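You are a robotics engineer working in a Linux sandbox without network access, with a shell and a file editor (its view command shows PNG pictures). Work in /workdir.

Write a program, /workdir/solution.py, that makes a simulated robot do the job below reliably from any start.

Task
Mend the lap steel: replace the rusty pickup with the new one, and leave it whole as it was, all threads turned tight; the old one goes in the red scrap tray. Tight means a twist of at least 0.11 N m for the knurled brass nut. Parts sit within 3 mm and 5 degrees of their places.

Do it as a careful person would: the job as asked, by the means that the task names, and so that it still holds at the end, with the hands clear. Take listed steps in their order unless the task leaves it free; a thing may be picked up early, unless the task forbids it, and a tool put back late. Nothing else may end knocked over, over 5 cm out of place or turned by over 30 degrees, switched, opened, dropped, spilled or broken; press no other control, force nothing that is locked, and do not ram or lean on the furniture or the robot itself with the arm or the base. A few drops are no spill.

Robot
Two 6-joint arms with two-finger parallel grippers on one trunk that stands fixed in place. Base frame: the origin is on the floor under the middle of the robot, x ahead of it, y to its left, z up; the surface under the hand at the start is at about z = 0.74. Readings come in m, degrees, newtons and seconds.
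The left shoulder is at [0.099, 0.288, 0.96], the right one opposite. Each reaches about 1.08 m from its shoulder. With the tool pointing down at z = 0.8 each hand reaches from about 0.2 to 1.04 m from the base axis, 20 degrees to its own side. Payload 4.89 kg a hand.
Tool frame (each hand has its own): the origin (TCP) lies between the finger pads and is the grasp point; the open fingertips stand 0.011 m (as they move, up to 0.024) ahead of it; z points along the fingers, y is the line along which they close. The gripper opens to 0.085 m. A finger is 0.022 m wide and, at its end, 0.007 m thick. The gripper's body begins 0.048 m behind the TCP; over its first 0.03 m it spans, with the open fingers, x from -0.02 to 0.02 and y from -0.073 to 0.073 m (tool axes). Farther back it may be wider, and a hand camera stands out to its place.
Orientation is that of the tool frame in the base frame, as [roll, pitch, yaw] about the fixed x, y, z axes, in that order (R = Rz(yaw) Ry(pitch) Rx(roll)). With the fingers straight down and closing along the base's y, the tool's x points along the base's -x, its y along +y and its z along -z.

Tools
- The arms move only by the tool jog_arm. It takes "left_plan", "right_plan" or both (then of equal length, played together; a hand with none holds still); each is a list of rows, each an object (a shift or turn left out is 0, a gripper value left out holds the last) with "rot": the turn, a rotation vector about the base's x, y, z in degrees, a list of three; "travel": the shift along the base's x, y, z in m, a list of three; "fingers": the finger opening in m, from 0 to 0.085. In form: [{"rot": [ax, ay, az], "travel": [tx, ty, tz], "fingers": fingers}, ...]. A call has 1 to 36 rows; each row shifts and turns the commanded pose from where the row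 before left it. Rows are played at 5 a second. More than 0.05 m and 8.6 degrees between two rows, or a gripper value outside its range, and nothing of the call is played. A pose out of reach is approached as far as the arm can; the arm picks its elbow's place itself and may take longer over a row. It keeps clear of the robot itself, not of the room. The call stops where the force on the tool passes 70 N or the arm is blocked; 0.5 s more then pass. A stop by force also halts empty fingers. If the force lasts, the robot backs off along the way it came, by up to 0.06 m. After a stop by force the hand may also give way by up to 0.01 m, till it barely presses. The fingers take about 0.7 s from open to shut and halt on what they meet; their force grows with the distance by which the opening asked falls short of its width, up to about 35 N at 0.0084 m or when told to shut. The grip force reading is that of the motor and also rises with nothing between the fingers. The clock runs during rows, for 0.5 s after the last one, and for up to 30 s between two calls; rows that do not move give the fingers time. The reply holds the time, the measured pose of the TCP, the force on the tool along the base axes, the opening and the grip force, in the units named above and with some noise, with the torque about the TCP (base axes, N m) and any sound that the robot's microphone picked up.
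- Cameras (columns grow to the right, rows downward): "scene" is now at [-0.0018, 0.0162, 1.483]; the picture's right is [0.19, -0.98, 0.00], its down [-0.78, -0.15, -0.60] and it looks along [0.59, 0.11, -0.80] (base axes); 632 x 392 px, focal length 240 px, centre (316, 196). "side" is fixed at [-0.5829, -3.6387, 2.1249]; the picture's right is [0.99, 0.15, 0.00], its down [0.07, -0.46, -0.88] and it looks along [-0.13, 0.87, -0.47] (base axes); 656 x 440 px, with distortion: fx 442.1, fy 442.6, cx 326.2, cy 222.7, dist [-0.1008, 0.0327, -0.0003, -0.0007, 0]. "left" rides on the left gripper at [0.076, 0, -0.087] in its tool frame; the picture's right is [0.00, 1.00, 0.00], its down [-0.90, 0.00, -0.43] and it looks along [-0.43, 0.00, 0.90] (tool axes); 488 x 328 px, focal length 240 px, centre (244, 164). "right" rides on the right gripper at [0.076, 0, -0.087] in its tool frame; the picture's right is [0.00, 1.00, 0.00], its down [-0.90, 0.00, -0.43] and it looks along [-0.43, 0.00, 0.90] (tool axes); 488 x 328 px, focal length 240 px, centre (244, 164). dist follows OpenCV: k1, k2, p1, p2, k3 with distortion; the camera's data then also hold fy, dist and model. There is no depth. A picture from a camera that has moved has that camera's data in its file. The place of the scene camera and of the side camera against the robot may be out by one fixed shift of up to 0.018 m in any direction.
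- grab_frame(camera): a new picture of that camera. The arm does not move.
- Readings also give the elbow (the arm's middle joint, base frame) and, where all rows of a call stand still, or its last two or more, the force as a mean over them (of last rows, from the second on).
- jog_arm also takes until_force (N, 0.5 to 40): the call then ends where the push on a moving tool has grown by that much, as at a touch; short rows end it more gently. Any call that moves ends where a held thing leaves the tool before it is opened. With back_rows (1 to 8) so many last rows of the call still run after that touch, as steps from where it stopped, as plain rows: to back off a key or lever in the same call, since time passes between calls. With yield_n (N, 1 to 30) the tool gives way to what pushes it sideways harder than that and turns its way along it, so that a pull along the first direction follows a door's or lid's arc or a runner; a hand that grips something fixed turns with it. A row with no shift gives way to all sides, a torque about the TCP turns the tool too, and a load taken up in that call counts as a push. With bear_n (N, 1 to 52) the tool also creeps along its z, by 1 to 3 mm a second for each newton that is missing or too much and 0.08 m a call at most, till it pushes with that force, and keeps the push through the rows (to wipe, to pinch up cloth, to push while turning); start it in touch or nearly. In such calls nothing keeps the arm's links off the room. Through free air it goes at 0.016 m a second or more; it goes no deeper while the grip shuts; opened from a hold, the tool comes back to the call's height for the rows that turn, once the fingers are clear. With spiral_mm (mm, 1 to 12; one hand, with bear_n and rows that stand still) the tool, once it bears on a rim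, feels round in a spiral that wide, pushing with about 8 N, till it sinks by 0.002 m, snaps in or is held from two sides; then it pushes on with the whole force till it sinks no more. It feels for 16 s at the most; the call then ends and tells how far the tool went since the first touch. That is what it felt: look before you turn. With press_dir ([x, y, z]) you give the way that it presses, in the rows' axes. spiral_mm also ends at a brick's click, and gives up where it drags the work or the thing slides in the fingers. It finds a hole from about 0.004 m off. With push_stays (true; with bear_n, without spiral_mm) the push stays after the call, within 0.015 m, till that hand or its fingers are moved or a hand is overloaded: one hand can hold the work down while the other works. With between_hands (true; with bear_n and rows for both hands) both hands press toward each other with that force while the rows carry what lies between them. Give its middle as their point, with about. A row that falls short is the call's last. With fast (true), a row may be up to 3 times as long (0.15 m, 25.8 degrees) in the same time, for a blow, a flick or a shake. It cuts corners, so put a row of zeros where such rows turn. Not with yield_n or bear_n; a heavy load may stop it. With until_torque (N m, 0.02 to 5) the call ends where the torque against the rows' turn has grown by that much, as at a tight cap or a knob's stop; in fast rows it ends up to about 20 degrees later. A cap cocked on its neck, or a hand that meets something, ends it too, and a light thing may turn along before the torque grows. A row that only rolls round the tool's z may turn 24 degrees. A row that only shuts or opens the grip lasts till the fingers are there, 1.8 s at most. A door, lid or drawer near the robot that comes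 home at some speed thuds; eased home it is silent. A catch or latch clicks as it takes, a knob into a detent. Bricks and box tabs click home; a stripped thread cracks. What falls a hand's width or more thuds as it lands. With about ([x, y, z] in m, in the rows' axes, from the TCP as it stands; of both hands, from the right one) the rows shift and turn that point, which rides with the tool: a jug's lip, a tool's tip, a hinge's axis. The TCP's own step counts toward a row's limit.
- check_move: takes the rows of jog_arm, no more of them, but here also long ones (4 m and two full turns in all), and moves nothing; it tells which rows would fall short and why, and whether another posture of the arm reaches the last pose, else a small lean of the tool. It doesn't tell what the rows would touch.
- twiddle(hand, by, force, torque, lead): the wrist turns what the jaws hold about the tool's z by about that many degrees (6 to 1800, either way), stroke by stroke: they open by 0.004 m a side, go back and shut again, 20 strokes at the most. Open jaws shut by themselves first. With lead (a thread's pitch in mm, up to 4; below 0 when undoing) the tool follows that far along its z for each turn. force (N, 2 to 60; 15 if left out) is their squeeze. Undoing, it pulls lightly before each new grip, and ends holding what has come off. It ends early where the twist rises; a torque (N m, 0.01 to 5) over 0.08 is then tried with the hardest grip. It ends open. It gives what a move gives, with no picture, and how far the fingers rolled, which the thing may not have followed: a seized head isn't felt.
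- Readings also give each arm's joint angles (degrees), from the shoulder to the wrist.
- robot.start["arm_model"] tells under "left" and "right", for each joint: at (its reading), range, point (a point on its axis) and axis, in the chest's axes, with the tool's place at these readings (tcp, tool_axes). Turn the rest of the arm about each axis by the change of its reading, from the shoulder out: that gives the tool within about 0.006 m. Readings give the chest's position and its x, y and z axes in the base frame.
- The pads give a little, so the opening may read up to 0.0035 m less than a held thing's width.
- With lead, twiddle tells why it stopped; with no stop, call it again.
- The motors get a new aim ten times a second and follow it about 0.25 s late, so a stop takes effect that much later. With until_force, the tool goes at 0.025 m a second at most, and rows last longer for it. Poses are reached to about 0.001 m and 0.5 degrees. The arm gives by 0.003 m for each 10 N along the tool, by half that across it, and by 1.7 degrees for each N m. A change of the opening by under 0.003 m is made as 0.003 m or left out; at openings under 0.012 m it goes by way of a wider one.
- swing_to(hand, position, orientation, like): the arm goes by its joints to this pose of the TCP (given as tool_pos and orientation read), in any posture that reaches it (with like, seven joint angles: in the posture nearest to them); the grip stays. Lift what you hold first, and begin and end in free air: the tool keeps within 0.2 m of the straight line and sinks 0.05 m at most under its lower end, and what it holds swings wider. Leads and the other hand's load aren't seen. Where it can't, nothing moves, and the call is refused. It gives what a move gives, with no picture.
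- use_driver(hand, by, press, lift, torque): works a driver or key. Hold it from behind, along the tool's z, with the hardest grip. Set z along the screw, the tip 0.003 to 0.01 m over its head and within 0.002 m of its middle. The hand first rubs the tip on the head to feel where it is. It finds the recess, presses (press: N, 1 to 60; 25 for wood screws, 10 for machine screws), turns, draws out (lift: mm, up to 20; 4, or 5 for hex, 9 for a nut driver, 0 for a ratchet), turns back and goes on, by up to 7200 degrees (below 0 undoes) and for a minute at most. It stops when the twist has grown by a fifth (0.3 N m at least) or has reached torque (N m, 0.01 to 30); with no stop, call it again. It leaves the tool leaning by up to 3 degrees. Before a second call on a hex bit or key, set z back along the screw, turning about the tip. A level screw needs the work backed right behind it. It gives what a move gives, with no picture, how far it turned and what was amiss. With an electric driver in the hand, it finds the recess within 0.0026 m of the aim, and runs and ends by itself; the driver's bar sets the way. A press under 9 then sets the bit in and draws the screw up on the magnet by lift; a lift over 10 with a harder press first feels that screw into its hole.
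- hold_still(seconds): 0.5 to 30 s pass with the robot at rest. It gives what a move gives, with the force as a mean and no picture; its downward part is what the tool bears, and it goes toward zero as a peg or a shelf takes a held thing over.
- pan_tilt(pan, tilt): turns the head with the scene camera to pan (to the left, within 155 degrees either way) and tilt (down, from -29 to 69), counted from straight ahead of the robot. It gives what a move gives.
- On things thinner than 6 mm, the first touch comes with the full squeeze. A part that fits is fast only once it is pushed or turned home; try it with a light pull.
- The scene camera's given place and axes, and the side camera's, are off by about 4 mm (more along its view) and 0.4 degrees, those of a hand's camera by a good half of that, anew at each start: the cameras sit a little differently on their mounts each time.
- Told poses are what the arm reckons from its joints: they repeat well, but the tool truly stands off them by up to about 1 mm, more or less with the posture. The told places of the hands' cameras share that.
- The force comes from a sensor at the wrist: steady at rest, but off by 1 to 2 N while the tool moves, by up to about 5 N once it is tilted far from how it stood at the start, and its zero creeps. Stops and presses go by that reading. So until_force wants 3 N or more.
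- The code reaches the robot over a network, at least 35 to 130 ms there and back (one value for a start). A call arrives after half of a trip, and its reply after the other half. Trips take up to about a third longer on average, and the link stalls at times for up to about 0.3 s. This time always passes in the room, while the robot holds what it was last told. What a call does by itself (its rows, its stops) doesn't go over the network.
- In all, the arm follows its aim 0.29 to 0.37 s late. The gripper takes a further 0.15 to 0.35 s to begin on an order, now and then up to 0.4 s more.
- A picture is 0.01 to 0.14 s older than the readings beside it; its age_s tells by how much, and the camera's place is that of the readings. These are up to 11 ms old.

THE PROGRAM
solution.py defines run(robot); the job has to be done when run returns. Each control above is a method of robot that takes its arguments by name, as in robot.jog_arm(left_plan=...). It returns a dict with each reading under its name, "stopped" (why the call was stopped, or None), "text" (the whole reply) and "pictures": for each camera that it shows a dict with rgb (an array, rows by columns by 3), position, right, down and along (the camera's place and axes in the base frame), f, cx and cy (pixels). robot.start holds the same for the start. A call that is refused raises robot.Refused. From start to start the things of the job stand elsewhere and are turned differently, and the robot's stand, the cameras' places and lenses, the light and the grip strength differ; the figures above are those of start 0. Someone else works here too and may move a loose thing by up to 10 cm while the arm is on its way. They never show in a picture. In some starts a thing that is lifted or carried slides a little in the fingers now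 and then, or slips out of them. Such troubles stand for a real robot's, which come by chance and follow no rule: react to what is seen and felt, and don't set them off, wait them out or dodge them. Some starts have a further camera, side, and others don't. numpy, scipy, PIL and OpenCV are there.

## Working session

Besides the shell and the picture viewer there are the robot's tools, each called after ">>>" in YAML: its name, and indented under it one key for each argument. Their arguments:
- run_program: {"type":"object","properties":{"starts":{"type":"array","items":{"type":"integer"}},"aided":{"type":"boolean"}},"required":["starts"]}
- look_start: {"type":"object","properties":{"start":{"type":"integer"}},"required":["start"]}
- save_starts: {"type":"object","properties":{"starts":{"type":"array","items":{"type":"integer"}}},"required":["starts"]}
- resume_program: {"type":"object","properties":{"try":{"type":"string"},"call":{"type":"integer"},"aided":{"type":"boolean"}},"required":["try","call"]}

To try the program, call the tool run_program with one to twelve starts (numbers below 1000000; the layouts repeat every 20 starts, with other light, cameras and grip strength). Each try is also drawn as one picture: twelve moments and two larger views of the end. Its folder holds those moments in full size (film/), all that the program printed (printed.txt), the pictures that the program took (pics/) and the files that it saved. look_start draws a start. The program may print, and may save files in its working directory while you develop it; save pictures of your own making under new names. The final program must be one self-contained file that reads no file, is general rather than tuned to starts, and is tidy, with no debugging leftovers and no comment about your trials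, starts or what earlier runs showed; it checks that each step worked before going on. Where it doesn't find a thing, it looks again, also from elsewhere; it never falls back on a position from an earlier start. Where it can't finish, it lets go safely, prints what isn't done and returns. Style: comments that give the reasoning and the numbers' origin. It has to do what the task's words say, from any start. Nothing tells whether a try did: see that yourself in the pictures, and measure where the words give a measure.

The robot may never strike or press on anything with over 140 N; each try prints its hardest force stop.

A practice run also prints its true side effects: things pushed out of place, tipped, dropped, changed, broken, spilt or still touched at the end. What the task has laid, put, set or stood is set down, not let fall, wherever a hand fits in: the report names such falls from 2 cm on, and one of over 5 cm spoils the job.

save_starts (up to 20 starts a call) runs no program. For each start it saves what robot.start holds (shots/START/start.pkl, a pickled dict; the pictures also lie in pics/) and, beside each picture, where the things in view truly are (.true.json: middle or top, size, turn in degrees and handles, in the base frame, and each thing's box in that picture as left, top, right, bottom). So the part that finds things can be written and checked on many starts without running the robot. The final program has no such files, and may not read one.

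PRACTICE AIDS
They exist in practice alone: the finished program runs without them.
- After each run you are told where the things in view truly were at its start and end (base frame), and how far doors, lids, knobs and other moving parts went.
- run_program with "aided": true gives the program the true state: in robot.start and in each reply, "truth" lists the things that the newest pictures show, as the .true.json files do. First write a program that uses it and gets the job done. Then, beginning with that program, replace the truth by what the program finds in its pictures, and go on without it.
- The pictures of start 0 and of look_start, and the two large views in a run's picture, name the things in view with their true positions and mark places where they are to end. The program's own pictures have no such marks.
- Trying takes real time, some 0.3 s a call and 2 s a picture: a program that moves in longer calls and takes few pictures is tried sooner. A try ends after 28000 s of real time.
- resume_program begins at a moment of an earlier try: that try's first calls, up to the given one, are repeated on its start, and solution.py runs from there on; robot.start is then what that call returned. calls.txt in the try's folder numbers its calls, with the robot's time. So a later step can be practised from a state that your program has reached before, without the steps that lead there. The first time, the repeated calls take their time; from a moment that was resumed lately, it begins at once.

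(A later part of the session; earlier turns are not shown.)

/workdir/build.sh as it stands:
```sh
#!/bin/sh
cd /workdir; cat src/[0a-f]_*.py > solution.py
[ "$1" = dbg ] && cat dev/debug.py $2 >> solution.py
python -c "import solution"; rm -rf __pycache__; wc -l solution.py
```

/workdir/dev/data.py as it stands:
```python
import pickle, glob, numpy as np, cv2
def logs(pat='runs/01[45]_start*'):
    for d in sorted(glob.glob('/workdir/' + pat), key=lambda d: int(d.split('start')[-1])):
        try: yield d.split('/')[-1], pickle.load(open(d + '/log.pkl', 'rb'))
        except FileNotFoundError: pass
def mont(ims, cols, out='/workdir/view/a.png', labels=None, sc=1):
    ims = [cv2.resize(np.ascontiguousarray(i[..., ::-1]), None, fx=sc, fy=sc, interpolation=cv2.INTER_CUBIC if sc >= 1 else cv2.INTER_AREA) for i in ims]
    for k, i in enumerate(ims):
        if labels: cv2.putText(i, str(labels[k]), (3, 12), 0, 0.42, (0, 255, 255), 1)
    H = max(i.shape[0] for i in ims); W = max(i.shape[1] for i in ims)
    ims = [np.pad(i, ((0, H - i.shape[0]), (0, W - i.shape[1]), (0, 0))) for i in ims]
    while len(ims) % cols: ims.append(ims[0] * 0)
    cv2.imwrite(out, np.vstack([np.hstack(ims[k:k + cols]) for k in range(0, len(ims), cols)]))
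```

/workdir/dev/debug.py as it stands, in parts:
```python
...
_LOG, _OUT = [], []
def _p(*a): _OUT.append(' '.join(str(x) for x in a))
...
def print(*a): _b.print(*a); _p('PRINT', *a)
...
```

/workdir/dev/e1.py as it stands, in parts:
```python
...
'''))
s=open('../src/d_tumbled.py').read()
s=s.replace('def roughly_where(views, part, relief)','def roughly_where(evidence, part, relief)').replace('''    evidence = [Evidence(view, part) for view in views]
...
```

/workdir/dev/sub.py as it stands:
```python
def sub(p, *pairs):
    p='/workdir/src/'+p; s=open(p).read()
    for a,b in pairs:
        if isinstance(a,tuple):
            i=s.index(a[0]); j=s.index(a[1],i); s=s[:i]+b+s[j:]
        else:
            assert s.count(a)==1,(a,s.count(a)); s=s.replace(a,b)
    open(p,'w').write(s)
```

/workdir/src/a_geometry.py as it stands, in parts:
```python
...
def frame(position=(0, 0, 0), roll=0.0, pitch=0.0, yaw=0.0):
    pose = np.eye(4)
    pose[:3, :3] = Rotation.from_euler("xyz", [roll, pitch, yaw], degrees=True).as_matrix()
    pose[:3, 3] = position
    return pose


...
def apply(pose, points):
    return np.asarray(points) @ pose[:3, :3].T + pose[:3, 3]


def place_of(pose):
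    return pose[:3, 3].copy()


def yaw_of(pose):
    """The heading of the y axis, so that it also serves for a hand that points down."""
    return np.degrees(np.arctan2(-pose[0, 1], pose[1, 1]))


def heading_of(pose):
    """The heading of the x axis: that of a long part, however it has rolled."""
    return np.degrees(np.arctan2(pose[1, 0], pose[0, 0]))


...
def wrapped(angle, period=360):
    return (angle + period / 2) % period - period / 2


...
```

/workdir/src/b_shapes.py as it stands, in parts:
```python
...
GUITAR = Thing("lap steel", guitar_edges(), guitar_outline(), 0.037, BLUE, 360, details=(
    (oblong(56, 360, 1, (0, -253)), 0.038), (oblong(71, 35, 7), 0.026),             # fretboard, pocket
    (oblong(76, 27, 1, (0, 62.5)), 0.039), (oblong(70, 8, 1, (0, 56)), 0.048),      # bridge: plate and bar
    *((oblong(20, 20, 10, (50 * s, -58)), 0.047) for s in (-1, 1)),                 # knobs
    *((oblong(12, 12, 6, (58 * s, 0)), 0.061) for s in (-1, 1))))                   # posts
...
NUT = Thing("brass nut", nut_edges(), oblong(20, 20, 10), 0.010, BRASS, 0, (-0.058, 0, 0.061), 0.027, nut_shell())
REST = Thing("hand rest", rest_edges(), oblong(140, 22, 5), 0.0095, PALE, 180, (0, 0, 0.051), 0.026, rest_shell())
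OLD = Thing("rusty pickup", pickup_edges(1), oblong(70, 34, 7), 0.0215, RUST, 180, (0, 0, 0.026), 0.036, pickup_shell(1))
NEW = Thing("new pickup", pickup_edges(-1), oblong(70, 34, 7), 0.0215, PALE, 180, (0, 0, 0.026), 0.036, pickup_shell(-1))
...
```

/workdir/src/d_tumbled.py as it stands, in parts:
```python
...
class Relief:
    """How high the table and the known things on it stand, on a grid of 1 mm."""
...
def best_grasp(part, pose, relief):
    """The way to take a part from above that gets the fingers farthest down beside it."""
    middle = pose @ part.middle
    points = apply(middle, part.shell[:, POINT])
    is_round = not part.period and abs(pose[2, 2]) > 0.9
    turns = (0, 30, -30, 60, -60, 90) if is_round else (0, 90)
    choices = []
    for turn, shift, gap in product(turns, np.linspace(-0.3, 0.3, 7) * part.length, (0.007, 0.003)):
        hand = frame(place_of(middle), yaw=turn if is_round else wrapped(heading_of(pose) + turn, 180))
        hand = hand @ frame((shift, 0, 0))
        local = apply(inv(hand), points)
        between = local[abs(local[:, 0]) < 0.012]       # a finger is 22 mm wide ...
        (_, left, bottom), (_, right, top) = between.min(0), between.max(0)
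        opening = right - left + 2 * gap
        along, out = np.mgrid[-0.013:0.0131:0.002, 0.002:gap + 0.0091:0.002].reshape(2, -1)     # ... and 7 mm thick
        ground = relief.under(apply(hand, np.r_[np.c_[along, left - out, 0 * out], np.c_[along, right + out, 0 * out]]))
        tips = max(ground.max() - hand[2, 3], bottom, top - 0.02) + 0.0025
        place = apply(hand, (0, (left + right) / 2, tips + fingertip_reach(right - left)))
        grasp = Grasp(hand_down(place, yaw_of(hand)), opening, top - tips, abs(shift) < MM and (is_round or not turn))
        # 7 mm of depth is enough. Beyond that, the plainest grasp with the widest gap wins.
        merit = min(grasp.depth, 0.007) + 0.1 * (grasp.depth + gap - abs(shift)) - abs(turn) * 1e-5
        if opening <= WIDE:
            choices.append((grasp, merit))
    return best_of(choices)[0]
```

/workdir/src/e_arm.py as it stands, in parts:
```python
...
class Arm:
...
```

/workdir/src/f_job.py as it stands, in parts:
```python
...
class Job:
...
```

```bash
cd /workdir/dev && python - <<'E'
from sub import sub
sub('d_tumbled.py',
(("    for turn, shift, gap in product(turns","        (_, left, bottom)"),
"""    for turn, share, gap in product(turns, np.linspace(-0.3, 0.3, 7), (0.007, 0.003)):
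        hand = frame(place_of(middle), yaw=turn if is_round else wrapped(heading_of(pose) + turn, 180))
        shift = share * np.ptp(apply(inv(hand), points)[:, 0])
        hand = hand @ frame((shift, 0, 0))
        local = apply(inv(hand), points)
        between = local[abs(local[:, 0]) < 0.012]       # a finger is 22 mm wide ...
"""))
E
cd .. && ./build.sh dbg && cd dev && python - <<'E'
from lib import *
import time
g=frame((0.6,0.05,0.74),yaw=0)
places={GUITAR:g, OLD:g@frame(OLD.seat),REST:g@frame(REST.seat),NUT:g@frame(NUT.seat)}
for p in (NUT,REST,OLD):
    t=time.time()
    pose=places.pop(p)
    r=best_grasp(p,pose,Relief(0.74,places)); print(p.name,place_of(r.tool)*1000,yaw_of(r.tool),r.opening,r.depth,r.plain,time.time()-t, pose[2,3]+p.hold)
E
grep -v '^#' ../runs/022_start30/out.txt | cut -c1-170
```

```text
1448 solution.py
brass nut [542.   50.  827.9] -7.016709298534876e-15 0.034 0.007500000000000008 True 0.02035999298095703 0.828
hand rest [600.    50.   817.73] -7.016709298534876e-15 0.03599999999999999 0.0070000000000000635 True 0.005993843078613281 0.8170000000000001
rusty pickup [600.   50.  802.7] -7.016709298534876e-15 0.048 0.008249989986419739 True 0.005108833312988281 0.802
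>> attempt find the lap steel, the new pickup and the tray
>> measure_guitar [576.0, 64.0, 740.0] yaw -0.0 tilt 0.0
   FIT lap steel level q=0.97 [575.2, 52.3, 737.5] yaw -0.1 tilt 0.0 
<< measure_guitar True
>> find_tray
<< find_tray [590.1, 297.9, 740.1] yaw 132.0 tilt 0.0
>> find new pickup
>> look_round new pickup [0.4612, 0.1882, 0.7401]
<< look_round [458.7, 172.5, 740.0] yaw -84.0 tilt 2.8 0.7651515151515152
<< find [458.2, 172.3, 740.1] yaw -83.9 tilt 0.0
>> attempt take the nut off
   FIT lap steel lying q=0.96 [575.5, 50.3, 740.2] yaw 0.1 tilt 0.0 
>> pick brass nut
>> find brass nut
>> grasp_of brass nut
<< grasp_of Grasp([517.5, 50.2, 828.1] yaw -0.0 tilt 180.0 open 34.0 depth 7.5 plain True)
   FIT brass nut lying q=0.83 [517.2, 50.2, 801.2] yaw 0.0 tilt 0.0 
<< find [517.2, 50.2, 801.2] yaw 0.0 tilt 0.0
>> grasp_of brass nut
<< grasp_of Grasp([517.2, 50.2, 828.1] yaw -0.0 tilt 180.0 open 34.0 depth 7.5 plain True)
   FIT brass nut lying q=0.91 [516.9, 50.2, 801.1] yaw 0.0 tilt 0.0 
>> take_hold brass nut 0.03400014099168231
>> free_spot brass nut
<< free_spot [395.6, -49.9, 740.2] yaw 0.1 tilt 0.0
   FIT brass nut gripped q=0.89 [395.3, -50.0, 830.8] yaw 0.2 tilt 0.2 | hand [0.1, 0.0, 29.1] yaw -0.0 tilt 180.0
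>> lower_to [395.6, -49.9, 740.2] yaw 0.1 tilt 0.0 0.012
PRINT Setback in 'take the nut off': the brass nut slipped out of the fingers.
>> pick brass nut
>> find brass nut
>> look_round brass nut [0.3953, -0.0501, 0.766]
<< look_round [394.7, -50.4, 739.0] yaw 12.1 tilt 0.5 0.9880952380952381
<< find [394.8, -50.3, 740.1] yaw 12.1 tilt 0.0
>> grasp_of brass nut
<< grasp_of Grasp([394.8, -50.3, 767.0] yaw -0.0 tilt 180.0 open 34.4 depth 7.5 plain True)
   FIT brass nut lying q=0.95 [394.8, -50.3, 740.1] yaw 0.0 tilt 0.0 
>> take_hold brass nut 0.0343896495288238
PRINT Setback in 'take the nut off': the brass nut slipped out of the fingers.
>> pick brass nut
>> find brass nut
>> look_round brass nut [0.3946, -0.05, 0.8326]
<< look_round [429.9, -110.0, 739.6] yaw 135.5 tilt 3.0 0.9404761904761904
>> look_round brass nut [0.4299, -0.11, 0.7396]
<< look_round [429.5, -109.9, 739.2] yaw -59.3 tilt 1.7 1.0
<< find [429.4, -110.0, 740.1] yaw -59.2 tilt 0.0
>> grasp_of brass nut
<< grasp_of Grasp([429.4, -110.0, 767.0] yaw -0.0 tilt 180.0 open 34.4 depth 7.5 plain True)
   FIT brass nut lying q=0.98 [429.8, -109.8, 740.2] yaw -59.2 tilt 0.0 
>> take_hold brass nut 0.034364227959422386
>> free_spot brass nut
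<< free_spot [395.6, -49.9, 740.2] yaw 0.1 tilt 0.0
   FIT brass nut gripped q=0.88 [395.4, -49.8, 832.6] yaw -0.1 tilt 0.3 | hand [-0.1, -0.0, 27.3] yaw -0.0 tilt 180.0
>> lower_to [395.6, -49.9, 740.2] yaw 0.1 tilt 0.0 0.012
   FIT brass nut gripped q=0.88 [396.6, -50.5, 751.7] yaw 0.4 tilt 0.1 | hand [-0.6, -0.1, 27.9] yaw -0.0 tilt 180.0
>> height_over [395.6, -49.9, 740.2] yaw 0.1 tilt 0.0
   FIT brass nut gripped q=0.86 [395.4, -49.4, 738.9] yaw -0.1 tilt 0.1 | hand [-0.6, 0.0, 28.2] yaw -0.0 tilt 180.0
<< height_over -0.001360680530091176
<< lower_to -0.001360680530091176
>> release [395.6, -49.9, 740.2] yaw 0.1 tilt 0.0
>> attempt take the hand rest off
   FIT lap steel lying q=0.96 [574.6, 49.9, 740.2] yaw 0.1 tilt 0.0 
>> pick hand rest
>> find hand rest
>> grasp_of hand rest
PRINT Traceback (most recent call last):
  File "solution.py", line 1444, in run
    try: _run(_Spy(robot))
         ~~~~^^^^^^^^^^^^^
  File "solution.py", line 1390, in run
    job.attempt(*to_do[0])
    ~~~~~~~~~~~^^^^^^^^^^^
  File "solution.py", line 1437, in g
    r = f(s, *a)
  File "solution.py", line 1367, in attempt
    return step()
  File "solution.py", line 1356, in <lambda>
    ("take the hand rest off", lambda: self.bring(REST, self.park)),
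                                       ~~~~~~~~~~^^^^^^^^^^^^^^^^^
  File "solution.py", line 1343, in bring
    self.pick(part)
    ~~~~~~~~~^^^^^^
  File "solution.py", line 1437, in g
    r = f(s, *a)
  File "solution.py", line 1055, in pick
    grasp = self.get_ready(part)
  File "solution.py", line 1176, in get_ready
    pose, grasp = self.find(part), self.grasp_of(part)
                  ~~~~~~~~~^^^^^^
  File "solution.py", line 1437, in g
    r = f(s, *a)
  File "solution.py", line 954, in find
    self.go_over(place_of(last), CARRY + 0.02, yaw_of(self.grasp_of(part).tool))
                                                      ~~~~~~~~~~~~~^^^^^^
  File "solution.py", line 1437, in g
    r = f(s, *a)
  File "solution.py", line 1051, in grasp_of
    return best_grasp(part, self.places[part], self.relief(but=part))
  File "solution.py", line 697, in best_grasp
    (_, left, bottom), (_, right, top) = between.min(0), between.max(0)
                                         ~~~~~~~~~~~^^^
    return umr_minimum(a, axis, None, out, keepdims, initial, where)
ValueError: zero-size array to reduction operation minimum which has no identity
```

>>> run_program:
  starts: [22,23,30]

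```text
start 22: the program ran to its end; ended at 663 s after 262 calls; force stops 0; side effects: none; picture: runs/023_start22/film.png
truly, at the start (base frame, m): new pickup middle [0.463, 0.233, 0.751], turned -166.0 degrees; hand rest middle [0.625, 0.05, 0.796], turned -90.0 degrees; knurled brass nut middle [0.567, 0.05, 0.806], turned -90.0 degrees; rusty pickup middle [0.625, 0.05, 0.777], turned -90.0 degrees; scrap top [0.705, 0.275, 0.744], turned -90.0 degrees; lap steel guitar middle [0.625, -0.161, 0.774], turned -90.0 degrees; leaflet middle [0.886, -0.051, 0.873], turned -84.0 degrees; red scrap tray middle [0.705, 0.275, 0.754], turned -90.0 degrees
truly, at the end (base frame, m): new pickup middle [0.624, 0.05, 0.777], turned -90.0 degrees; hand rest middle [0.624, 0.05, 0.796], turned -90.0 degrees; knurled brass nut middle [0.566, 0.05, 0.806], turned -112.0 degrees; rusty pickup middle [0.706, 0.274, 0.755], turned -90.0 degrees; scrap top [0.705, 0.275, 0.744], turned -90.0 degrees; lap steel guitar middle [0.625, -0.161, 0.774], turned -90.0 degrees; red scrap tray middle [0.705, 0.275, 0.754], turned -90.0 degrees; leaflet middle [0.886, -0.051, 0.873], turned -84.0 degrees; yellow plug middle [0.511, -0.701, 0.746], turned -90.0 degrees; yellow lead middle [0.38, -0.728, 0.743]
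Setback in 'put the rusty pickup in the scrap tray': the rusty pickup slipped out of the fingers.
The nut took a twist of 0.24 N m.
The lap steel is mended, and the rusty pickup lies in the scrap tray.

start 23: the program ran to its end; ended at 661 s after 242 calls; force stops 0; side effects: none; picture: runs/023_start23/film.png
truly, at the start (base frame, m): new pickup middle [0.524, 0.294, 0.751], turned -155.0 degrees; hand rest middle [0.675, 0.05, 0.796], turned -90.0 degrees; knurled brass nut middle [0.617, 0.05, 0.806], turned -90.0 degrees; rusty pickup middle [0.675, 0.05, 0.777], turned -90.0 degrees; scrap top [0.755, 0.275, 0.744], turned -90.0 degrees; lap steel guitar middle [0.675, -0.161, 0.774], turned -90.0 degrees; leaflet middle [0.936, -0.064, 0.873], turned -83.0 degrees; red scrap tray middle [0.755, 0.275, 0.754], turned -90.0 degrees
truly, at the end (base frame, m): new pickup middle [0.674, 0.05, 0.777], turned -90.0 degrees; hand rest middle [0.674, 0.05, 0.796], turned -90.0 degrees; knurled brass nut middle [0.616, 0.05, 0.806], turned -111.0 degrees; rusty pickup middle [0.753, 0.276, 0.755], turned -93.0 degrees; scrap top [0.755, 0.275, 0.744], turned -90.0 degrees; lap steel guitar middle [0.674, -0.161, 0.774], turned -90.0 degrees; red scrap tray middle [0.755, 0.275, 0.754], turned -90.0 degrees; leaflet middle [0.936, -0.064, 0.873], turned -83.0 degrees; yellow lead middle [0.43, -0.728, 0.743]; yellow plug middle [0.561, -0.701, 0.746], turned -90.0 degrees
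The nut took a twist of 0.28 N m.
The lap steel is mended, and the rusty pickup lies in the scrap tray.

start 30: the program ran to its end; ended at 656 s after 239 calls; force stops 0; side effects: none; picture: runs/023_start30/film.png
truly, at the start (base frame, m): new pickup middle [0.458, 0.172, 0.751], turned -174.0 degrees; hand rest middle [0.575, 0.05, 0.796], turned -90.0 degrees; knurled brass nut middle [0.517, 0.05, 0.806], turned -90.0 degrees; rusty pickup middle [0.575, 0.05, 0.777], turned -90.0 degrees; scrap top [0.591, 0.297, 0.744], turned 131.0 degrees; red scrap tray middle [0.591, 0.297, 0.754], turned 131.0 degrees; lap steel guitar middle [0.575, -0.161, 0.774], turned -90.0 degrees; leaflet middle [0.851, -0.062, 0.873], turned -93.0 degrees
truly, at the end (base frame, m): new pickup middle [0.573, 0.05, 0.777], turned -90.0 degrees; hand rest middle [0.573, 0.05, 0.796], turned -90.0 degrees; knurled brass nut middle [0.516, 0.05, 0.806], turned -107.0 degrees; rusty pickup middle [0.59, 0.297, 0.755], turned -48.0 degrees; scrap top [0.591, 0.297, 0.744], turned 131.0 degrees; lap steel guitar middle [0.574, -0.161, 0.774], turned -90.0 degrees; red scrap tray middle [0.591, 0.297, 0.754], turned 131.0 degrees; leaflet middle [0.851, -0.062, 0.873], turned -93.0 degrees; yellow plug middle [0.461, -0.701, 0.746], turned -90.0 degrees; yellow lead middle [0.33, -0.728, 0.743]; yellow plug middle [0.461, -0.755, 0.746], turned -90.0 degrees
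The nut took a twist of 0.28 N m.
The lap steel is mended, and the rusty pickup lies in the scrap tray.
```

```bash
cd /workdir && python dev/rep.py 023; grep -h -A1 '>> look_round' runs/02[23]_*/out.txt | cut -c1-150; grep -v '^#' runs/023_start22/out.txt | sed -n '/rusty pickup in the/,$p' | cut -c1-170
```

```text
023_start22 pickup [0.2, -0.2, -0.1] -0.3 | rest [0.2, -0.1, -0.4] -0.2 | nut [-0.6, 0.1, 6.3] 0.1 spirals 0 nofit 0 minq 0.78 g 29.6
023_start23 pickup [-0.3, 0.3, 0.0] 0.0 | rest [0.2, -0.4, 0.1] -0.1 | nut [-0.7, 0.4, 5.9] 0.1 spirals 0 nofit 0 minq 0.8 g 41.3
023_start30 pickup [-0.2, -0.8, 0.2] -0.1 | rest [-0.3, 0.4, -0.4] 0.1 | nut [-1.0, -0.1, 5.7] 0.0 spirals 0 nofit 0 minq 0.82 g 31.5
>> look_round new pickup [0.4568, 0.2392, 0.7403]
#19 jog_arm  t=30.4 p=[0.4571, 0.2395, 0.9599] o=[179.7, 0.3, 100.0] F=[-0.2, -0.1, -0.1] T=[0.02, -0.04, -0.01] w=0.0853 g=0.0   
--
>> look_round new pickup [0.5282, 0.2836, 0.7406]
#20 jog_arm  t=30.9 p=[0.528, 0.2832, 0.9599] o=[179.7, 0.4, 100.4] F=[-0.3, -0.2, 0.1] T=[0.04, -0.04, -0.01] w=0.0853 g=0.1   
--
>> look_round new pickup [0.4612, 0.1882, 0.7401]
#20 jog_arm  t=30.6 p=[0.4617, 0.1884, 0.9598] o=[179.6, 0.0, 100.0] F=[0.5, 0.7, 0.0] T=[-0.1, 0.09, 0.01] w=0.0852 g=0.0   
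--
>> look_round brass nut [0.3953, -0.0501, 0.766]
#51 jog_arm  t=262.7 p=[0.3953, -0.0502, 0.9307] o=[-179.8, 0.1, 179.9] F=[-0.3, -0.3, -0.2] T=[0.05, -0.03, -0.01] w=0.0 g=25.6   
--
>> look_round brass nut [0.3946, -0.05, 0.8326]
#70 jog_arm  t=294.2 p=[0.3947, -0.05, 0.93] o=[-179.8, -0.4, 179.8] F=[-0.5, -0.1, 0.0] T=[0.01, -0.04, -0.01] w=0.0 g=25.1   
--
>> look_round brass nut [0.4299, -0.11, 0.7396]
#77 jog_arm  t=309.9 p=[0.4301, -0.1096, 0.9297] o=[-180.0, -0.2, 100.2] F=[-0.1, -0.2, 0.2] T=[0.03, 0.02, 0.0] w=0.0852 g=0.1   
--
>> look_round new pickup [0.4569, 0.2392, 0.7402]
#19 jog_arm  t=30.4 p=[0.4566, 0.2394, 0.9598] o=[-179.9, 0.1, 100.0] F=[0.0, 0.0, -0.2] T=[0.01, -0.02, -0.02] w=0.0853 g=0.0   
--
>> look_round rusty pickup [0.6265, 0.0537, 0.8236]
#102 jog_arm  t=317.3 p=[0.627, 0.0535, 0.931] o=[180.0, 0.0, -179.8] F=[-0.1, -0.1, -0.6] T=[0.03, 0.01, 0.0] w=0.0 g=23.3   
--
>> look_round new pickup [0.5282, 0.2836, 0.7406]
#20 jog_arm  t=31.2 p=[0.5287, 0.2838, 0.9602] o=[-179.8, 0.3, 99.7] F=[0.2, -0.3, 0.1] T=[0.07, 0.0, 0.01] w=0.0853 g=0.1   
--
>> look_round new pickup [0.4612, 0.1882, 0.7401]
#20 jog_arm  t=30.7 p=[0.4613, 0.1882, 0.96] o=[-179.9, 0.2, 100.3] F=[-0.1, 0.4, 0.2] T=[-0.06, 0.0, 0.0] w=0.0852 g=0.0   
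>> attempt put the rusty pickup in the scrap tray
   FIT lap steel lying q=0.95 [624.1, 50.3, 740.2] yaw 0.1 tilt 0.0 
>> pick rusty pickup
>> find rusty pickup
>> grasp_of rusty pickup
<< grasp_of Grasp([624.1, 50.4, 802.9] yaw 0.1 tilt 180.0 open 48.0 depth 8.2 plain True)
   FIT rusty pickup lying q=1.00 [624.7, 50.3, 766.2] yaw 0.1 tilt 0.0 
<< find [624.7, 50.3, 766.2] yaw 0.1 tilt 0.0
>> grasp_of rusty pickup
<< grasp_of Grasp([624.7, 50.3, 802.9] yaw 0.1 tilt 180.0 open 48.0 depth 8.3 plain True)
   FIT rusty pickup lying q=1.00 [624.8, 50.2, 766.1] yaw 0.1 tilt 0.0 
>> take_hold rusty pickup 0.04800000341740002
PRINT Setback in 'put the rusty pickup in the scrap tray': the rusty pickup slipped out of the fingers.
>> pick rusty pickup
>> find rusty pickup
>> look_round rusty pickup [0.6265, 0.0537, 0.8236]
<< look_round [624.9, 50.4, 766.4] yaw 0.1 tilt 2.3 0.9053030303030303
<< find [625.0, 49.9, 766.2] yaw 0.1 tilt 0.0
>> grasp_of rusty pickup
<< grasp_of Grasp([625.0, 49.9, 802.9] yaw 0.1 tilt 180.0 open 48.0 depth 8.3 plain True)
   FIT rusty pickup lying q=1.00 [625.1, 49.8, 766.0] yaw 0.1 tilt 0.0 
>> take_hold rusty pickup 0.048000000000000015
   FIT rusty pickup gripped q=0.98 [706.8, 274.8, 823.9] yaw 0.2 tilt 0.1 | hand [-0.8, -0.1, 36.3] yaw -0.1 tilt 180.0
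>> lower_to [706.0, 274.9, 744.2] yaw -0.0 tilt 0.0 0.032
   FIT rusty pickup gripped q=1.00 [705.8, 274.7, 776.3] yaw -0.2 tilt 0.1 | hand [-0.7, -0.0, 36.3] yaw -0.2 tilt 180.0
>> height_over [706.0, 274.9, 744.2] yaw -0.0 tilt 0.0
   FIT rusty pickup gripped q=0.97 [705.8, 274.0, 744.0] yaw -0.2 tilt 0.1 | hand [-0.7, -0.0, 36.1] yaw -0.2 tilt 180.0
<< height_over -0.000169000091058837
<< lower_to -0.000169000091058837
>> release [706.0, 274.9, 744.2] yaw -0.0 tilt 0.0
>> is_scrapped rusty pickup
>> find_tray
<< find_tray [703.9, 276.2, 740.2] yaw 90.0 tilt 0.0
>> find rusty pickup
>> grasp_of rusty pickup
<< grasp_of Grasp([706.0, 274.9, 771.6] yaw -0.0 tilt 180.0 open 48.0 depth 17.5 plain True)
   FIT rusty pickup lying q=0.99 [705.6, 273.8, 744.1] yaw -0.3 tilt 0.0 
<< find [705.6, 273.8, 744.1] yaw -0.3 tilt 0.0
<< is_scrapped True
>> attempt fit the new pickup
>> pick new pickup
>> find new pickup
>> grasp_of new pickup
<< grasp_of Grasp([463.2, 233.5, 767.6] yaw -76.1 tilt 180.0 open 48.0 depth 17.5 plain True)
   FIT new pickup lying q=0.88 [463.5, 233.8, 740.2] yaw -76.2 tilt 0.0 
<< find [463.5, 233.8, 740.2] yaw -76.2 tilt 0.0
>> grasp_of new pickup
<< grasp_of Grasp([463.5, 233.8, 767.6] yaw -76.2 tilt 180.0 open 48.0 depth 17.5 plain True)
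   FIT new pickup lying q=0.91 [463.3, 233.2, 740.0] yaw -76.2 tilt 0.0 
>> take_hold new pickup 0.04800001568447747
   FIT lap steel lying q=0.97 [624.5, 50.2, 740.1] yaw 0.1 tilt 0.0 
   FIT new pickup gripped q=0.91 [624.2, 50.1, 823.7] yaw 0.3 tilt 0.3 | hand [-0.1, -0.1, 36.2] yaw -0.0 tilt 180.0
>> lower_to [624.5, 50.2, 766.1] yaw 0.1 tilt 0.0 0.017
   FIT new pickup gripped q=0.91 [624.3, 50.1, 783.5] yaw 0.3 tilt 0.2 | hand [-0.0, -0.0, 36.1] yaw -0.1 tilt 180.0
>> height_over [624.5, 50.2, 766.1] yaw 0.1 tilt 0.0
   FIT new pickup gripped q=0.92 [624.7, 50.0, 766.0] yaw -0.2 tilt 0.1 | hand [-0.0, -0.0, 36.1] yaw -0.1 tilt 180.0
<< height_over 1.890830285065092e-05
<< lower_to 1.890830285065092e-05
>> release [624.5, 50.2, 766.1] yaw 0.1 tilt 0.0
>> is_seated new pickup
   FIT lap steel lying q=0.95 [624.3, 50.2, 740.0] yaw 0.1 tilt 0.0 
   FIT new pickup level q=0.94 [624.1, 50.3, 766.1] yaw -0.4 tilt 0.0 
<< is_seated True
>> attempt put the hand rest back
>> pick hand rest
>> find hand rest
>> grasp_of hand rest
<< grasp_of Grasp([443.9, 50.0, 767.4] yaw 0.0 tilt 180.0 open 36.0 depth 7.0 plain True)
   FIT hand rest lying q=1.00 [444.9, 50.4, 740.4] yaw -0.2 tilt 0.0 
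<< find [444.9, 50.4, 740.4] yaw -0.2 tilt 0.0
>> grasp_of hand rest
<< grasp_of Grasp([444.9, 50.4, 767.1] yaw -0.2 tilt 180.0 open 36.0 depth 7.0 plain True)
   FIT hand rest lying q=0.95 [444.3, 50.0, 740.1] yaw -0.2 tilt 0.0 
>> take_hold hand rest 0.03600000083913051
   FIT lap steel lying q=0.98 [624.4, 49.9, 740.2] yaw 0.1 tilt 0.1 
   FIT hand rest gripped q=0.84 [624.6, 49.8, 834.8] yaw 0.3 tilt 0.2 | hand [-0.6, 0.0, 25.4] yaw -0.0 tilt 180.0
>> lower_to [624.4, 50.0, 791.2] yaw 0.1 tilt 0.0 0.017
   FIT hand rest gripped q=0.88 [624.5, 49.9, 808.3] yaw 0.4 tilt 0.4 | hand [-0.6, -0.0, 25.5] yaw -0.1 tilt 180.0
>> height_over [624.4, 50.0, 791.2] yaw 0.1 tilt 0.0
   FIT hand rest gripped q=0.89 [624.6, 49.9, 790.8] yaw -0.1 tilt 0.1 | hand [-0.6, 0.1, 25.4] yaw -0.1 tilt 180.0
<< height_over -0.0003022772712932808
<< lower_to -0.0003022772712932808
>> release [624.4, 50.0, 791.2] yaw 0.1 tilt 0.0
>> is_seated hand rest
   FIT lap steel lying q=0.96 [624.6, 50.2, 740.3] yaw 0.1 tilt 0.0 
   FIT hand rest level q=0.92 [624.3, 49.9, 791.4] yaw -0.1 tilt 0.0 
<< is_seated True
>> attempt run the nut down
>> pick brass nut
>> find brass nut
>> grasp_of brass nut
<< grasp_of Grasp([444.7, -49.8, 767.3] yaw -0.0 tilt 180.0 open 34.0 depth 7.5 plain True)
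   FIT brass nut lying q=0.94 [444.2, -49.1, 740.4] yaw 0.0 tilt 0.0 
<< find [444.2, -49.1, 740.4] yaw 0.0 tilt 0.0
>> grasp_of brass nut
<< grasp_of Grasp([444.2, -49.1, 767.3] yaw -0.0 tilt 180.0 open 34.0 depth 7.5 plain True)
   FIT brass nut lying q=0.97 [443.9, -49.1, 740.4] yaw 0.0 tilt 0.0 
>> take_hold brass nut 0.03400109406440467
   FIT lap steel lying q=0.97 [624.5, 50.2, 740.3] yaw 0.2 tilt 0.0 
   FIT brass nut gripped q=0.89 [624.7, 50.4, 832.3] yaw 0.3 tilt 0.5 | hand [-0.2, 0.0, 27.4] yaw -0.0 tilt 180.0
>> lower_to [566.5, 50.0, 801.3] yaw 0.2 tilt 0.0 0.015
   FIT brass nut gripped q=0.80 [566.7, 49.9, 816.5] yaw -0.3 tilt 0.2 | hand [-0.0, -0.0, 27.3] yaw -0.0 tilt 180.0
>> height_over [566.5, 50.0, 801.3] yaw 0.2 tilt 0.0
   FIT brass nut gripped q=0.85 [565.9, 50.1, 807.6] yaw 0.3 tilt 0.2 | hand [0.4, 0.0, 26.7] yaw -0.0 tilt 180.0
<< height_over 0.006352076226991011
<< lower_to 0.006352076226991011
>> is_seated brass nut
   FIT lap steel lying q=0.97 [624.5, 49.9, 740.2] yaw 0.1 tilt 0.0 
   FIT brass nut level q=0.94 [566.2, 50.6, 800.7] yaw 0.1 tilt 0.0 
<< is_seated True
>> attempt tighten the nut
PRINT The nut took a twist of 0.24 N m.
>> attempt check the whole
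>> is_scrapped rusty pickup
>> find_tray
<< find_tray [704.0, 275.9, 740.2] yaw 90.0 tilt 0.0
>> find rusty pickup
>> grasp_of rusty pickup
<< grasp_of Grasp([705.6, 273.8, 771.5] yaw -0.3 tilt 180.0 open 48.0 depth 17.5 plain True)
   FIT rusty pickup lying q=1.00 [705.9, 274.0, 744.1] yaw -0.4 tilt 0.0 
<< find [705.9, 274.0, 744.1] yaw -0.4 tilt 0.0
<< is_scrapped True
>> is_seated hand rest
   FIT lap steel lying q=0.98 [624.0, 50.1, 740.8] yaw 0.1 tilt 0.0 
   FIT hand rest level q=0.84 [623.8, 49.8, 791.6] yaw -0.2 tilt 0.0 
<< is_seated True
>> is_seated brass nut
   FIT lap steel lying q=0.99 [624.1, 50.2, 740.3] yaw 0.1 tilt 0.0 
   FIT brass nut level q=0.89 [566.1, 50.1, 801.7] yaw 0.1 tilt 0.0 
<< is_seated True
PRINT The lap steel is mended, and the rusty pickup lies in the scrap tray.
```

```bash
cd /workdir && cat > dev/exp_torture.py <<'E'

_NAME = {NUT: 'knurled brass nut', REST: 'hand rest', OLD: 'rusty pickup', NEW: 'new pickup'}
def _tr(part):
    t = [t for t in _LOG[-1]['truth'] or [] if t['name'] == _NAME[part]]
    return t[0] if t else None
def print(*a):
    _p('PRINT', *a)
    if 'slipped' not in a[0] and 'twist of 0' not in a[0]: _b.print(a[0].split(': ', 1)[-1] if a[0].startswith('Setb') else a[0][-600:])
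_J, _R, _DROPS = [], [], {}
_P, _MAX = 0.35, 2
_init = Job.__init__
def _i(s, robot):
    _init(s, robot); _J.append(s); _R.append(np.random.default_rng(int(robot.start['pictures']['scene']['rgb'].sum())))
Job.__init__ = _i
_jog = Arm.jog
def _j(a, rows, **o):
    job, rng = _J[-1], _R[-1]
    far = norm(np.sum([r.get('travel', [0, 0, 0]) for r in rows], axis=0))
    if a is job.arm and job.held and far > 0.02 and 'until_force' not in o and _DROPS.get(job.held, 0) < _MAX and rng.random() < _P * (1.5 if far > 0.1 else 0.7):
        _DROPS[job.held] = _DROPS.get(job.held, 0) + 1
        k = rng.integers(len(rows)); rows = [dict(r) for r in rows[:k + 4]] + [{}, {}]
        rows[k]['fingers'] = a.opening + 0.006
        _p('INJECT', job.held.name, k); _jog(a, rows, **o); _jog(a, [{'fingers': 0}])
        return 'dropped'
    return _jog(a, rows, **o)
Arm.jog = _j
_lr = Job.look_round
def _l(s, part, place):
    r = _lr(s, part, place); t = _tr(part)
    _p('   TRUE', t and (np.round(np.array(t['centre']) * 1000).tolist(), 'bench', np.round(apply(inv(s.bench), t['centre']) * 1000).tolist(), t['yaw'], t['tilt']), 'err', t and r[0] is not None and np.round((place_of(r[0] @ part.middle) - t['centre']) * 1000, 1).tolist())
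    return r
Job.look_round = _l
E
cat > dev/tort.py <<'E'
import sys,glob,re
for d in sorted(sum([glob.glob(f'/workdir/runs/{a}' if 'start' in a else f'/workdir/runs/{a}_start*') for a in sys.argv[1:]], []), key=lambda d: int(d.split('start')[-1])):
    print('==',d.split('/')[-1]); n=''
    for l in open(d+'/out.txt').read().split('\n'):
        if l.startswith('#'): n=l.split()[0]
        if re.match(r'INJECT|PRINT|   TRUE|<< look_round|>> (lay_out|turn_over|hand_over)',l) and 'slipped' not in l: print(n,re.sub(r'(\.\d\d)\d+',r'\1',l).replace('.0,',',').replace('.0]',']')[:150])
E
./build.sh dbg dev/exp_torture.py
```

```text
1480 solution.py
```

>>> run_program:
  starts: [0,1,2,3]
  aided: true

```text
start 0: the program ran to its end; ended at 786 s after 329 calls; force stops 0; side effects: none; picture: runs/024_start0/film.png
truly, at the start (base frame, m): new pickup middle [0.399, 0.273, 0.751], turned 42.0 degrees; hand rest middle [0.575, 0.05, 0.796], turned -90.0 degrees; knurled brass nut middle [0.517, 0.05, 0.806], turned -90.0 degrees; rusty pickup middle [0.575, 0.05, 0.777], turned -90.0 degrees; scrap top [0.655, 0.275, 0.744], turned -90.0 degrees; red scrap tray middle [0.655, 0.275, 0.754], turned -90.0 degrees; lap steel guitar middle [0.575, -0.161, 0.774], turned -90.0 degrees; leaflet middle [0.805, -0.073, 0.873], turned -82.0 degrees
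truly, at the end (base frame, m): new pickup middle [0.575, 0.046, 0.777], turned 90.0 degrees; hand rest middle [0.575, 0.047, 0.796], turned -90.0 degrees; knurled brass nut middle [0.517, 0.047, 0.806], turned -116.0 degrees; rusty pickup middle [0.655, 0.276, 0.755], turned -93.0 degrees; scrap top [0.655, 0.275, 0.744], turned -90.0 degrees; lap steel guitar middle [0.575, -0.164, 0.774], turned -90.0 degrees; leaflet middle [0.805, -0.073, 0.873], turned -82.0 degrees; red scrap tray middle [0.655, 0.275, 0.754], turned -90.0 degrees; yellow plug middle [0.461, -0.701, 0.746], turned -90.0 degrees; yellow lead middle [0.33, -0.728, 0.743]; yellow plug middle [0.461, -0.755, 0.746], turned -90.0 degrees
the hand met something on its way.
The lap steel is mended, and the rusty pickup lies in the scrap tray.

start 1: the program ran to its end; ended at 875 s after 372 calls; force stops 0; side effects: none; picture: runs/024_start1/film.png
truly, at the start (base frame, m): new pickup middle [0.359, -0.031, 0.751], turned 55.0 degrees; hand rest middle [0.575, 0.05, 0.796], turned -90.0 degrees; knurled brass nut middle [0.517, 0.05, 0.806], turned -90.0 degrees; rusty pickup middle [0.575, 0.05, 0.777], turned -90.0 degrees; scrap top [0.655, 0.275, 0.744], turned -90.0 degrees; red scrap tray middle [0.655, 0.275, 0.754], turned -90.0 degrees; lap steel guitar middle [0.575, -0.161, 0.774], turned -90.0 degrees; leaflet middle [0.819, -0.086, 0.873], turned -105.0 degrees
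truly, at the end (base frame, m): new pickup middle [0.574, 0.05, 0.777], turned 90.0 degrees; hand rest middle [0.574, 0.05, 0.796], turned -90.0 degrees; knurled brass nut middle [0.516, 0.05, 0.806], turned -65.0 degrees; rusty pickup middle [0.655, 0.279, 0.755], turned 87.0 degrees; scrap top [0.656, 0.28, 0.744], turned -92.0 degrees; lap steel guitar middle [0.574, -0.161, 0.774], turned -90.0 degrees; red scrap tray middle [0.656, 0.28, 0.754], turned -92.0 degrees; leaflet middle [0.819, -0.086, 0.873], turned -105.0 degrees; yellow plug middle [0.461, -0.701, 0.746], turned -90.0 degrees; yellow lead middle [0.33, -0.728, 0.743]; yellow plug middle [0.461, -0.755, 0.746], turned -90.0 degrees
the fingers missed the rusty pickup.
The lap steel is mended, and the rusty pickup lies in the scrap tray.

start 2: the program ran to its end; ended at 1134 s after 504 calls; force stops 0; side effects: none; picture: runs/024_start2/film.png
truly, at the start (base frame, m): new pickup middle [0.463, 0.233, 0.751], turned -166.0 degrees; hand rest middle [0.625, 0.05, 0.796], turned -90.0 degrees; knurled brass nut middle [0.567, 0.05, 0.806], turned -90.0 degrees; rusty pickup middle [0.625, 0.05, 0.777], turned -90.0 degrees; scrap top [0.705, 0.275, 0.744], turned -90.0 degrees; lap steel guitar middle [0.625, -0.161, 0.774], turned -90.0 degrees; red scrap tray middle [0.705, 0.275, 0.754], turned -90.0 degrees; leaflet middle [0.886, -0.051, 0.873], turned -84.0 degrees
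truly, at the end (base frame, m): new pickup middle [0.625, 0.05, 0.777], turned -90.0 degrees; hand rest middle [0.624, 0.05, 0.796], turned -90.0 degrees; knurled brass nut middle [0.566, 0.05, 0.806], turned 57.0 degrees; rusty pickup middle [0.705, 0.275, 0.755], turned -93.0 degrees; scrap top [0.705, 0.275, 0.744], turned -90.0 degrees; lap steel guitar middle [0.624, -0.161, 0.774], turned -90.0 degrees; red scrap tray middle [0.705, 0.275, 0.754], turned -90.0 degrees; leaflet middle [0.886, -0.051, 0.873], turned -84.0 degrees; yellow plug middle [0.511, -0.701, 0.746], turned -90.0 degrees; yellow lead middle [0.38, -0.728, 0.743]
the nut slides down over the stud, so it is upside down.
the brass nut is no longer where it was.
The lap steel is mended, and the rusty pickup lies in the scrap tray.

start 3: the program ran to its end; ended at 824 s after 329 calls; force stops 0; side effects: none; picture: runs/024_start3/film.png
truly, at the start (base frame, m): new pickup middle [0.524, 0.294, 0.751], turned -155.0 degrees; hand rest middle [0.675, 0.05, 0.796], turned -90.0 degrees; knurled brass nut middle [0.617, 0.05, 0.806], turned -90.0 degrees; rusty pickup middle [0.675, 0.05, 0.777], turned -90.0 degrees; scrap top [0.755, 0.275, 0.744], turned -90.0 degrees; red scrap tray middle [0.755, 0.275, 0.754], turned -90.0 degrees; lap steel guitar middle [0.675, -0.161, 0.774], turned -90.0 degrees
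truly, at the end (base frame, m): new pickup middle [0.674, 0.05, 0.777], turned -90.0 degrees; hand rest middle [0.674, 0.05, 0.796], turned -90.0 degrees; knurled brass nut middle [0.616, 0.05, 0.806], turned -103.0 degrees; rusty pickup middle [0.756, 0.276, 0.755], turned -93.0 degrees; scrap top [0.755, 0.275, 0.744], turned -90.0 degrees; lap steel guitar middle [0.674, -0.161, 0.774], turned -90.0 degrees; red scrap tray middle [0.755, 0.275, 0.754], turned -90.0 degrees; leaflet middle [0.936, -0.064, 0.873], turned -83.0 degrees; yellow lead middle [0.43, -0.728, 0.743]; yellow plug middle [0.561, -0.701, 0.746], turned -90.0 degrees
The lap steel is mended, and the rusty pickup lies in the scrap tray.
```

```bash
cd /workdir; python dev/tort.py 024; grep -h "twist of" runs/024*/out.txt
```

```text
== 024_start0
#26 << look_round [399.2, 272.7, 740.4] yaw -48.4 tilt 1.1 0.82
#26    TRUE ([399, 273, 751], 'bench', [-176, 224, 10], 42, 0) err [0.4, -0.2, 0.1]
#45 INJECT brass nut 15
#56 << look_round [400.4, -47.2, 741.6] yaw -12.6 tilt 1.7 0.98
#56    TRUE ([400, -47, 745], 'bench', [-175, -97, 4], -93, 0) err [0.4, -0.3, 1.6]
#177 INJECT hand rest 1
#187 << look_round [396, 35.4, 740.8] yaw -8.9 tilt 1.9 0.91
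#187    TRUE ([396, 36, 745], 'bench', [-179, -13, 4], -99, 0) err [0, -0.4, 0.5]
#198 INJECT hand rest 7
#208 << look_round [542, 58.9, 794.8] yaw 29.3 tilt 52.0 0.88
#208    TRUE ([541, 63, 797], 'bench', [-34, 14, 56], -61, 51) err [0.2, -0.5, 0.7]
#217 PRINT Setback in 'put the hand rest back': the hand met something on its way.
#217 >> lay_out hand rest
#233 << look_round [395.7, 45.5, 740.7] yaw 3.8 tilt 0.8 0.97
#233    TRUE ([395, 46, 745], 'bench', [-180, -3, 4], -86, 0) err [0.7, -0.6, 0.5]
#314 PRINT The nut took a twist of 0.30 N m.
#327 PRINT The lap steel is mended, and the rusty pickup lies in the scrap tray.
== 024_start1
#26 << look_round [358.7, -31.6, 739.7] yaw -34.9 tilt 2.0 0.82
#26    TRUE ([359, -31, 751], 'bench', [-216, -81, 11], 55, 0) err [-0.2, -0.3, -0.5]
#44 INJECT brass nut 10
#55 << look_round [436.8, 115.5, 739.9] yaw 29.9 tilt 0.7 0.97
#55    TRUE ([437, 115, 745], 'bench', [-138, 65, 5], -51, 0) err [-0.1, 0.5, -0.1]
#121 INJECT rusty pickup 6
#131 << look_round [631.9, 183.6, 772.2] yaw 169.2 tilt 143.4 0.94
#131    TRUE ([628, 179, 764], 'bench', [54, 129, 24], 79, 144) err [-0.2, -0.4, -0.4]
#137 << look_round [631.6, 183.6, 772.2] yaw 168.9 tilt 144.0 0.95
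#137    TRUE ([628, 179, 764], 'bench', [54, 129, 24], 79, 144) err [-0.3, -0.3, -0.5]
#145 PRINT Setback in 'put the rusty pickup in the scrap tray': the fingers missed the rusty pickup.
#152 << look_round [636.2, 175.9, 760.3] yaw 154.7 tilt 176.8 0.94
#152    TRUE ([636, 176, 751], 'bench', [62, 126, 11], 65, 180) err [0.5, 0.4, -1.5]
#160 >> lay_out rusty pickup
#161 INJECT rusty pickup 10
#172 << look_round [415.3, 52.6, 756.6] yaw -4.1 tilt 89.8 0.77
#172    TRUE ([426, 55, 757], 'bench', [-148, 5, 17], -98, 90) err [-0.3, 0.4, -0.4]
#178 << look_round [415.5, 52.8, 756.1] yaw 171.1 tilt 90.1 1.0
#178    TRUE ([426, 55, 757], 'bench', [-148, 5, 17], -98, 90) err [-0.1, 0.5, -0.9]
#187 >> lay_out rusty pickup
#201 << look_round [426.8, 40.7, 740.2] yaw 0.4 tilt 0.1 1.0
#201    TRUE ([427, 41, 751], 'bench', [-147, -9, 11], 90, 0) err [-0.2, -0.3, -0.1]
#296 INJECT brass nut 0
#306 << look_round [394.1, 150, 740.1] yaw 101.4 tilt 1.7 0.95
#306    TRUE ([394, 150, 745], 'bench', [-180, 100, 5], -46, 0) err [0, 0.1, 0.1]
#357 PRINT The nut took a twist of 0.22 N m.
#370 PRINT The lap steel is mended, and the rusty pickup lies in the scrap tray.
== 024_start2
#26 << look_round [463.4, 233.4, 739.5] yaw -76.3 tilt 0.3 0.81
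#26    TRUE ([463, 233, 751], 'bench', [-162, 183, 11], -166, 0) err [0.4, 0.3, -0.7]
#44 INJECT brass nut 9
#55 << look_round [496.8, -9.6, 739.8] yaw 98.5 tilt 0.6 0.98
#55    TRUE ([497, -10, 745], 'bench', [-128, -60, 5], 145, 180) err [-0.2, 0.3, -0.2]
#118 INJECT rusty pickup 1
#128 << look_round [624.5, 51.6, 765.3] yaw -0.4 tilt 2.8 0.92
#128    TRUE ([624, 50, 777], 'bench', [-0, -0, 37], -90, 0) err [0.4, 1.1, -1]
#139 INJECT rusty pickup 10
#149 << look_round [699.4, 262.8, 743.7] yaw -0.0 tilt 0.5 0.99
#149    TRUE ([700, 263, 755], 'bench', [76, 213, 15], -90, 0) err [-0.6, -0.3, -0.5]
#190 INJECT new pickup 8
#200 << look_round [557.5, 92.7, 775.5] yaw -40.0 tilt 0.4 0.88
#200    TRUE ([557, 92, 787], 'bench', [-67, 42, 47], -130, 0) err [0.4, 0.7, -0.8]
#206 << look_round [557.1, 92.6, 775.7] yaw -40.0 tilt 0.4 0.87
#206    TRUE ([557, 92, 787], 'bench', [-67, 42, 47], -130, 0) err [0.2, 0.6, -0.5]
#216 INJECT new pickup 0
#226 << look_round [557.8, 93.3, 775.5] yaw -43.0 tilt 0.3 0.87
#226    TRUE ([558, 93, 787], 'bench', [-66, 43, 47], -133, 0) err [-0.1, 0.3, -0.7]
#303 PRINT Setback in 'run the nut down': the nut slides down over the stud, so it is upside down.
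#303 >> lay_out brass nut
#319 << look_round [443.6, -49.8, 750.3] yaw -138.9 tilt 179.4 0.98
#319    TRUE None err None
#319 >> turn_over brass nut
#342 << look_round [446, -42.1, 748.5] yaw -89.6 tilt 89.6 0.78
#342    TRUE ([446, -47, 750], 'bench', [-178, -97, 10], 180, 90) err [-0.1, -0.1, -1.4]
#350 >> lay_out brass nut
#364 << look_round [445.5, -49.4, 748.5] yaw -88.4 tilt 89.2 0.90
#364    TRUE ([446, -54, 750], 'bench', [-178, -104, 10], -180, 90) err [-0.4, -0.4, -1.5]
#371 >> lay_out brass nut
#371 INJECT brass nut 0
#381 << look_round [445.5, -50.1, 748.5] yaw -84.5 tilt 89.2 0.85
#381    TRUE ([445, -55, 750], 'bench', [-179, -105, 10], -180, 90) err [0.6, -0.1, -1.4]
#388 >> lay_out brass nut
#402 << look_round [445.6, -57.9, 748.5] yaw -32.1 tilt 88.5 0.72
#402    TRUE ([446, -63, 750], 'bench', [-178, -113, 10], -180, 90) err [-0.3, 0.1, -1.4]
#411 >> lay_out brass nut
#425 << look_round [446.1, -56.4, 739.9] yaw 31.0 tilt 1.2 0.96
#425    TRUE ([446, -56, 745], 'bench', [-178, -106, 5], 108, 0) err [0, -0.3, -0.1]
#429 PRINT Setback in 'run the nut down': the brass nut is no longer where it was.
#439 << look_round [468, -134.2, 739.8] yaw -11.5 tilt 3.3 0.98
#439    TRUE ([467, -134, 745], 'bench', [-157, -184, 5], 80, 0) err [0.7, -0.2, -0.3]
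#445 << look_round [467.6, -133.8, 739.8] yaw 62.4 tilt 0.7 0.97
#445    TRUE ([467, -134, 745], 'bench', [-157, -184, 5], 80, 0) err [0.6, 0.2, -0.2]
#489 PRINT The nut took a twist of 0.28 N m.
#502 PRINT The lap steel is mended, and the rusty pickup lies in the scrap tray.
== 024_start3
#26 << look_round [523.2, 294.1, 739.9] yaw -65.1 tilt 0.7 0.89
#26    TRUE ([524, 294, 751], 'bench', [-150, 245, 11], -155, 0) err [-0.7, 0.2, -0.4]
#68 INJECT hand rest 0
#78 << look_round [674, 50.2, 791.2] yaw -0.0 tilt 2.4 0.88
#78    TRUE ([674, 50, 796], 'bench', [-0, 0, 56], -90, 0) err [-0, -0, -0.1]
#148 INJECT new pickup 10
#158 << look_round [633.2, 130.3, 778.2] yaw 3.3 tilt 8.3 0.97
#158    TRUE ([634, 132, 789], 'bench', [-40, 82, 49], -87, 8) err [-0.7, -0.1, -0.2]
#164 << look_round [633.2, 130.1, 778.2] yaw 3.0 tilt 8.5 0.93
#164    TRUE ([634, 132, 789], 'bench', [-40, 82, 49], -87, 8) err [-0.9, -0.3, -0.2]
#172 >> lay_out new pickup
#188 << look_round [494.4, 147.8, 739.5] yaw 0.3 tilt 0.8 0.81
#188    TRUE ([495, 148, 751], 'bench', [-179, 99, 11], -90, 0) err [-0.5, -0.1, -0.7]
#253 INJECT brass nut 1
#263 << look_round [495.1, -50.7, 740.1] yaw -75.8 tilt 1.4 0.98
#263    TRUE ([495, -51, 745], 'bench', [-180, -100, 5], -86, 0) err [0, 0.3, 0.1]
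#314 PRINT The nut took a twist of 0.21 N m.
#327 PRINT The lap steel is mended, and the rusty pickup lies in the scrap tray.
PRINT The nut took a twist of 0.30 N m.
PRINT The nut took a twist of 0.22 N m.
PRINT The nut took a twist of 0.28 N m.
PRINT The nut took a twist of 0.21 N m.
```

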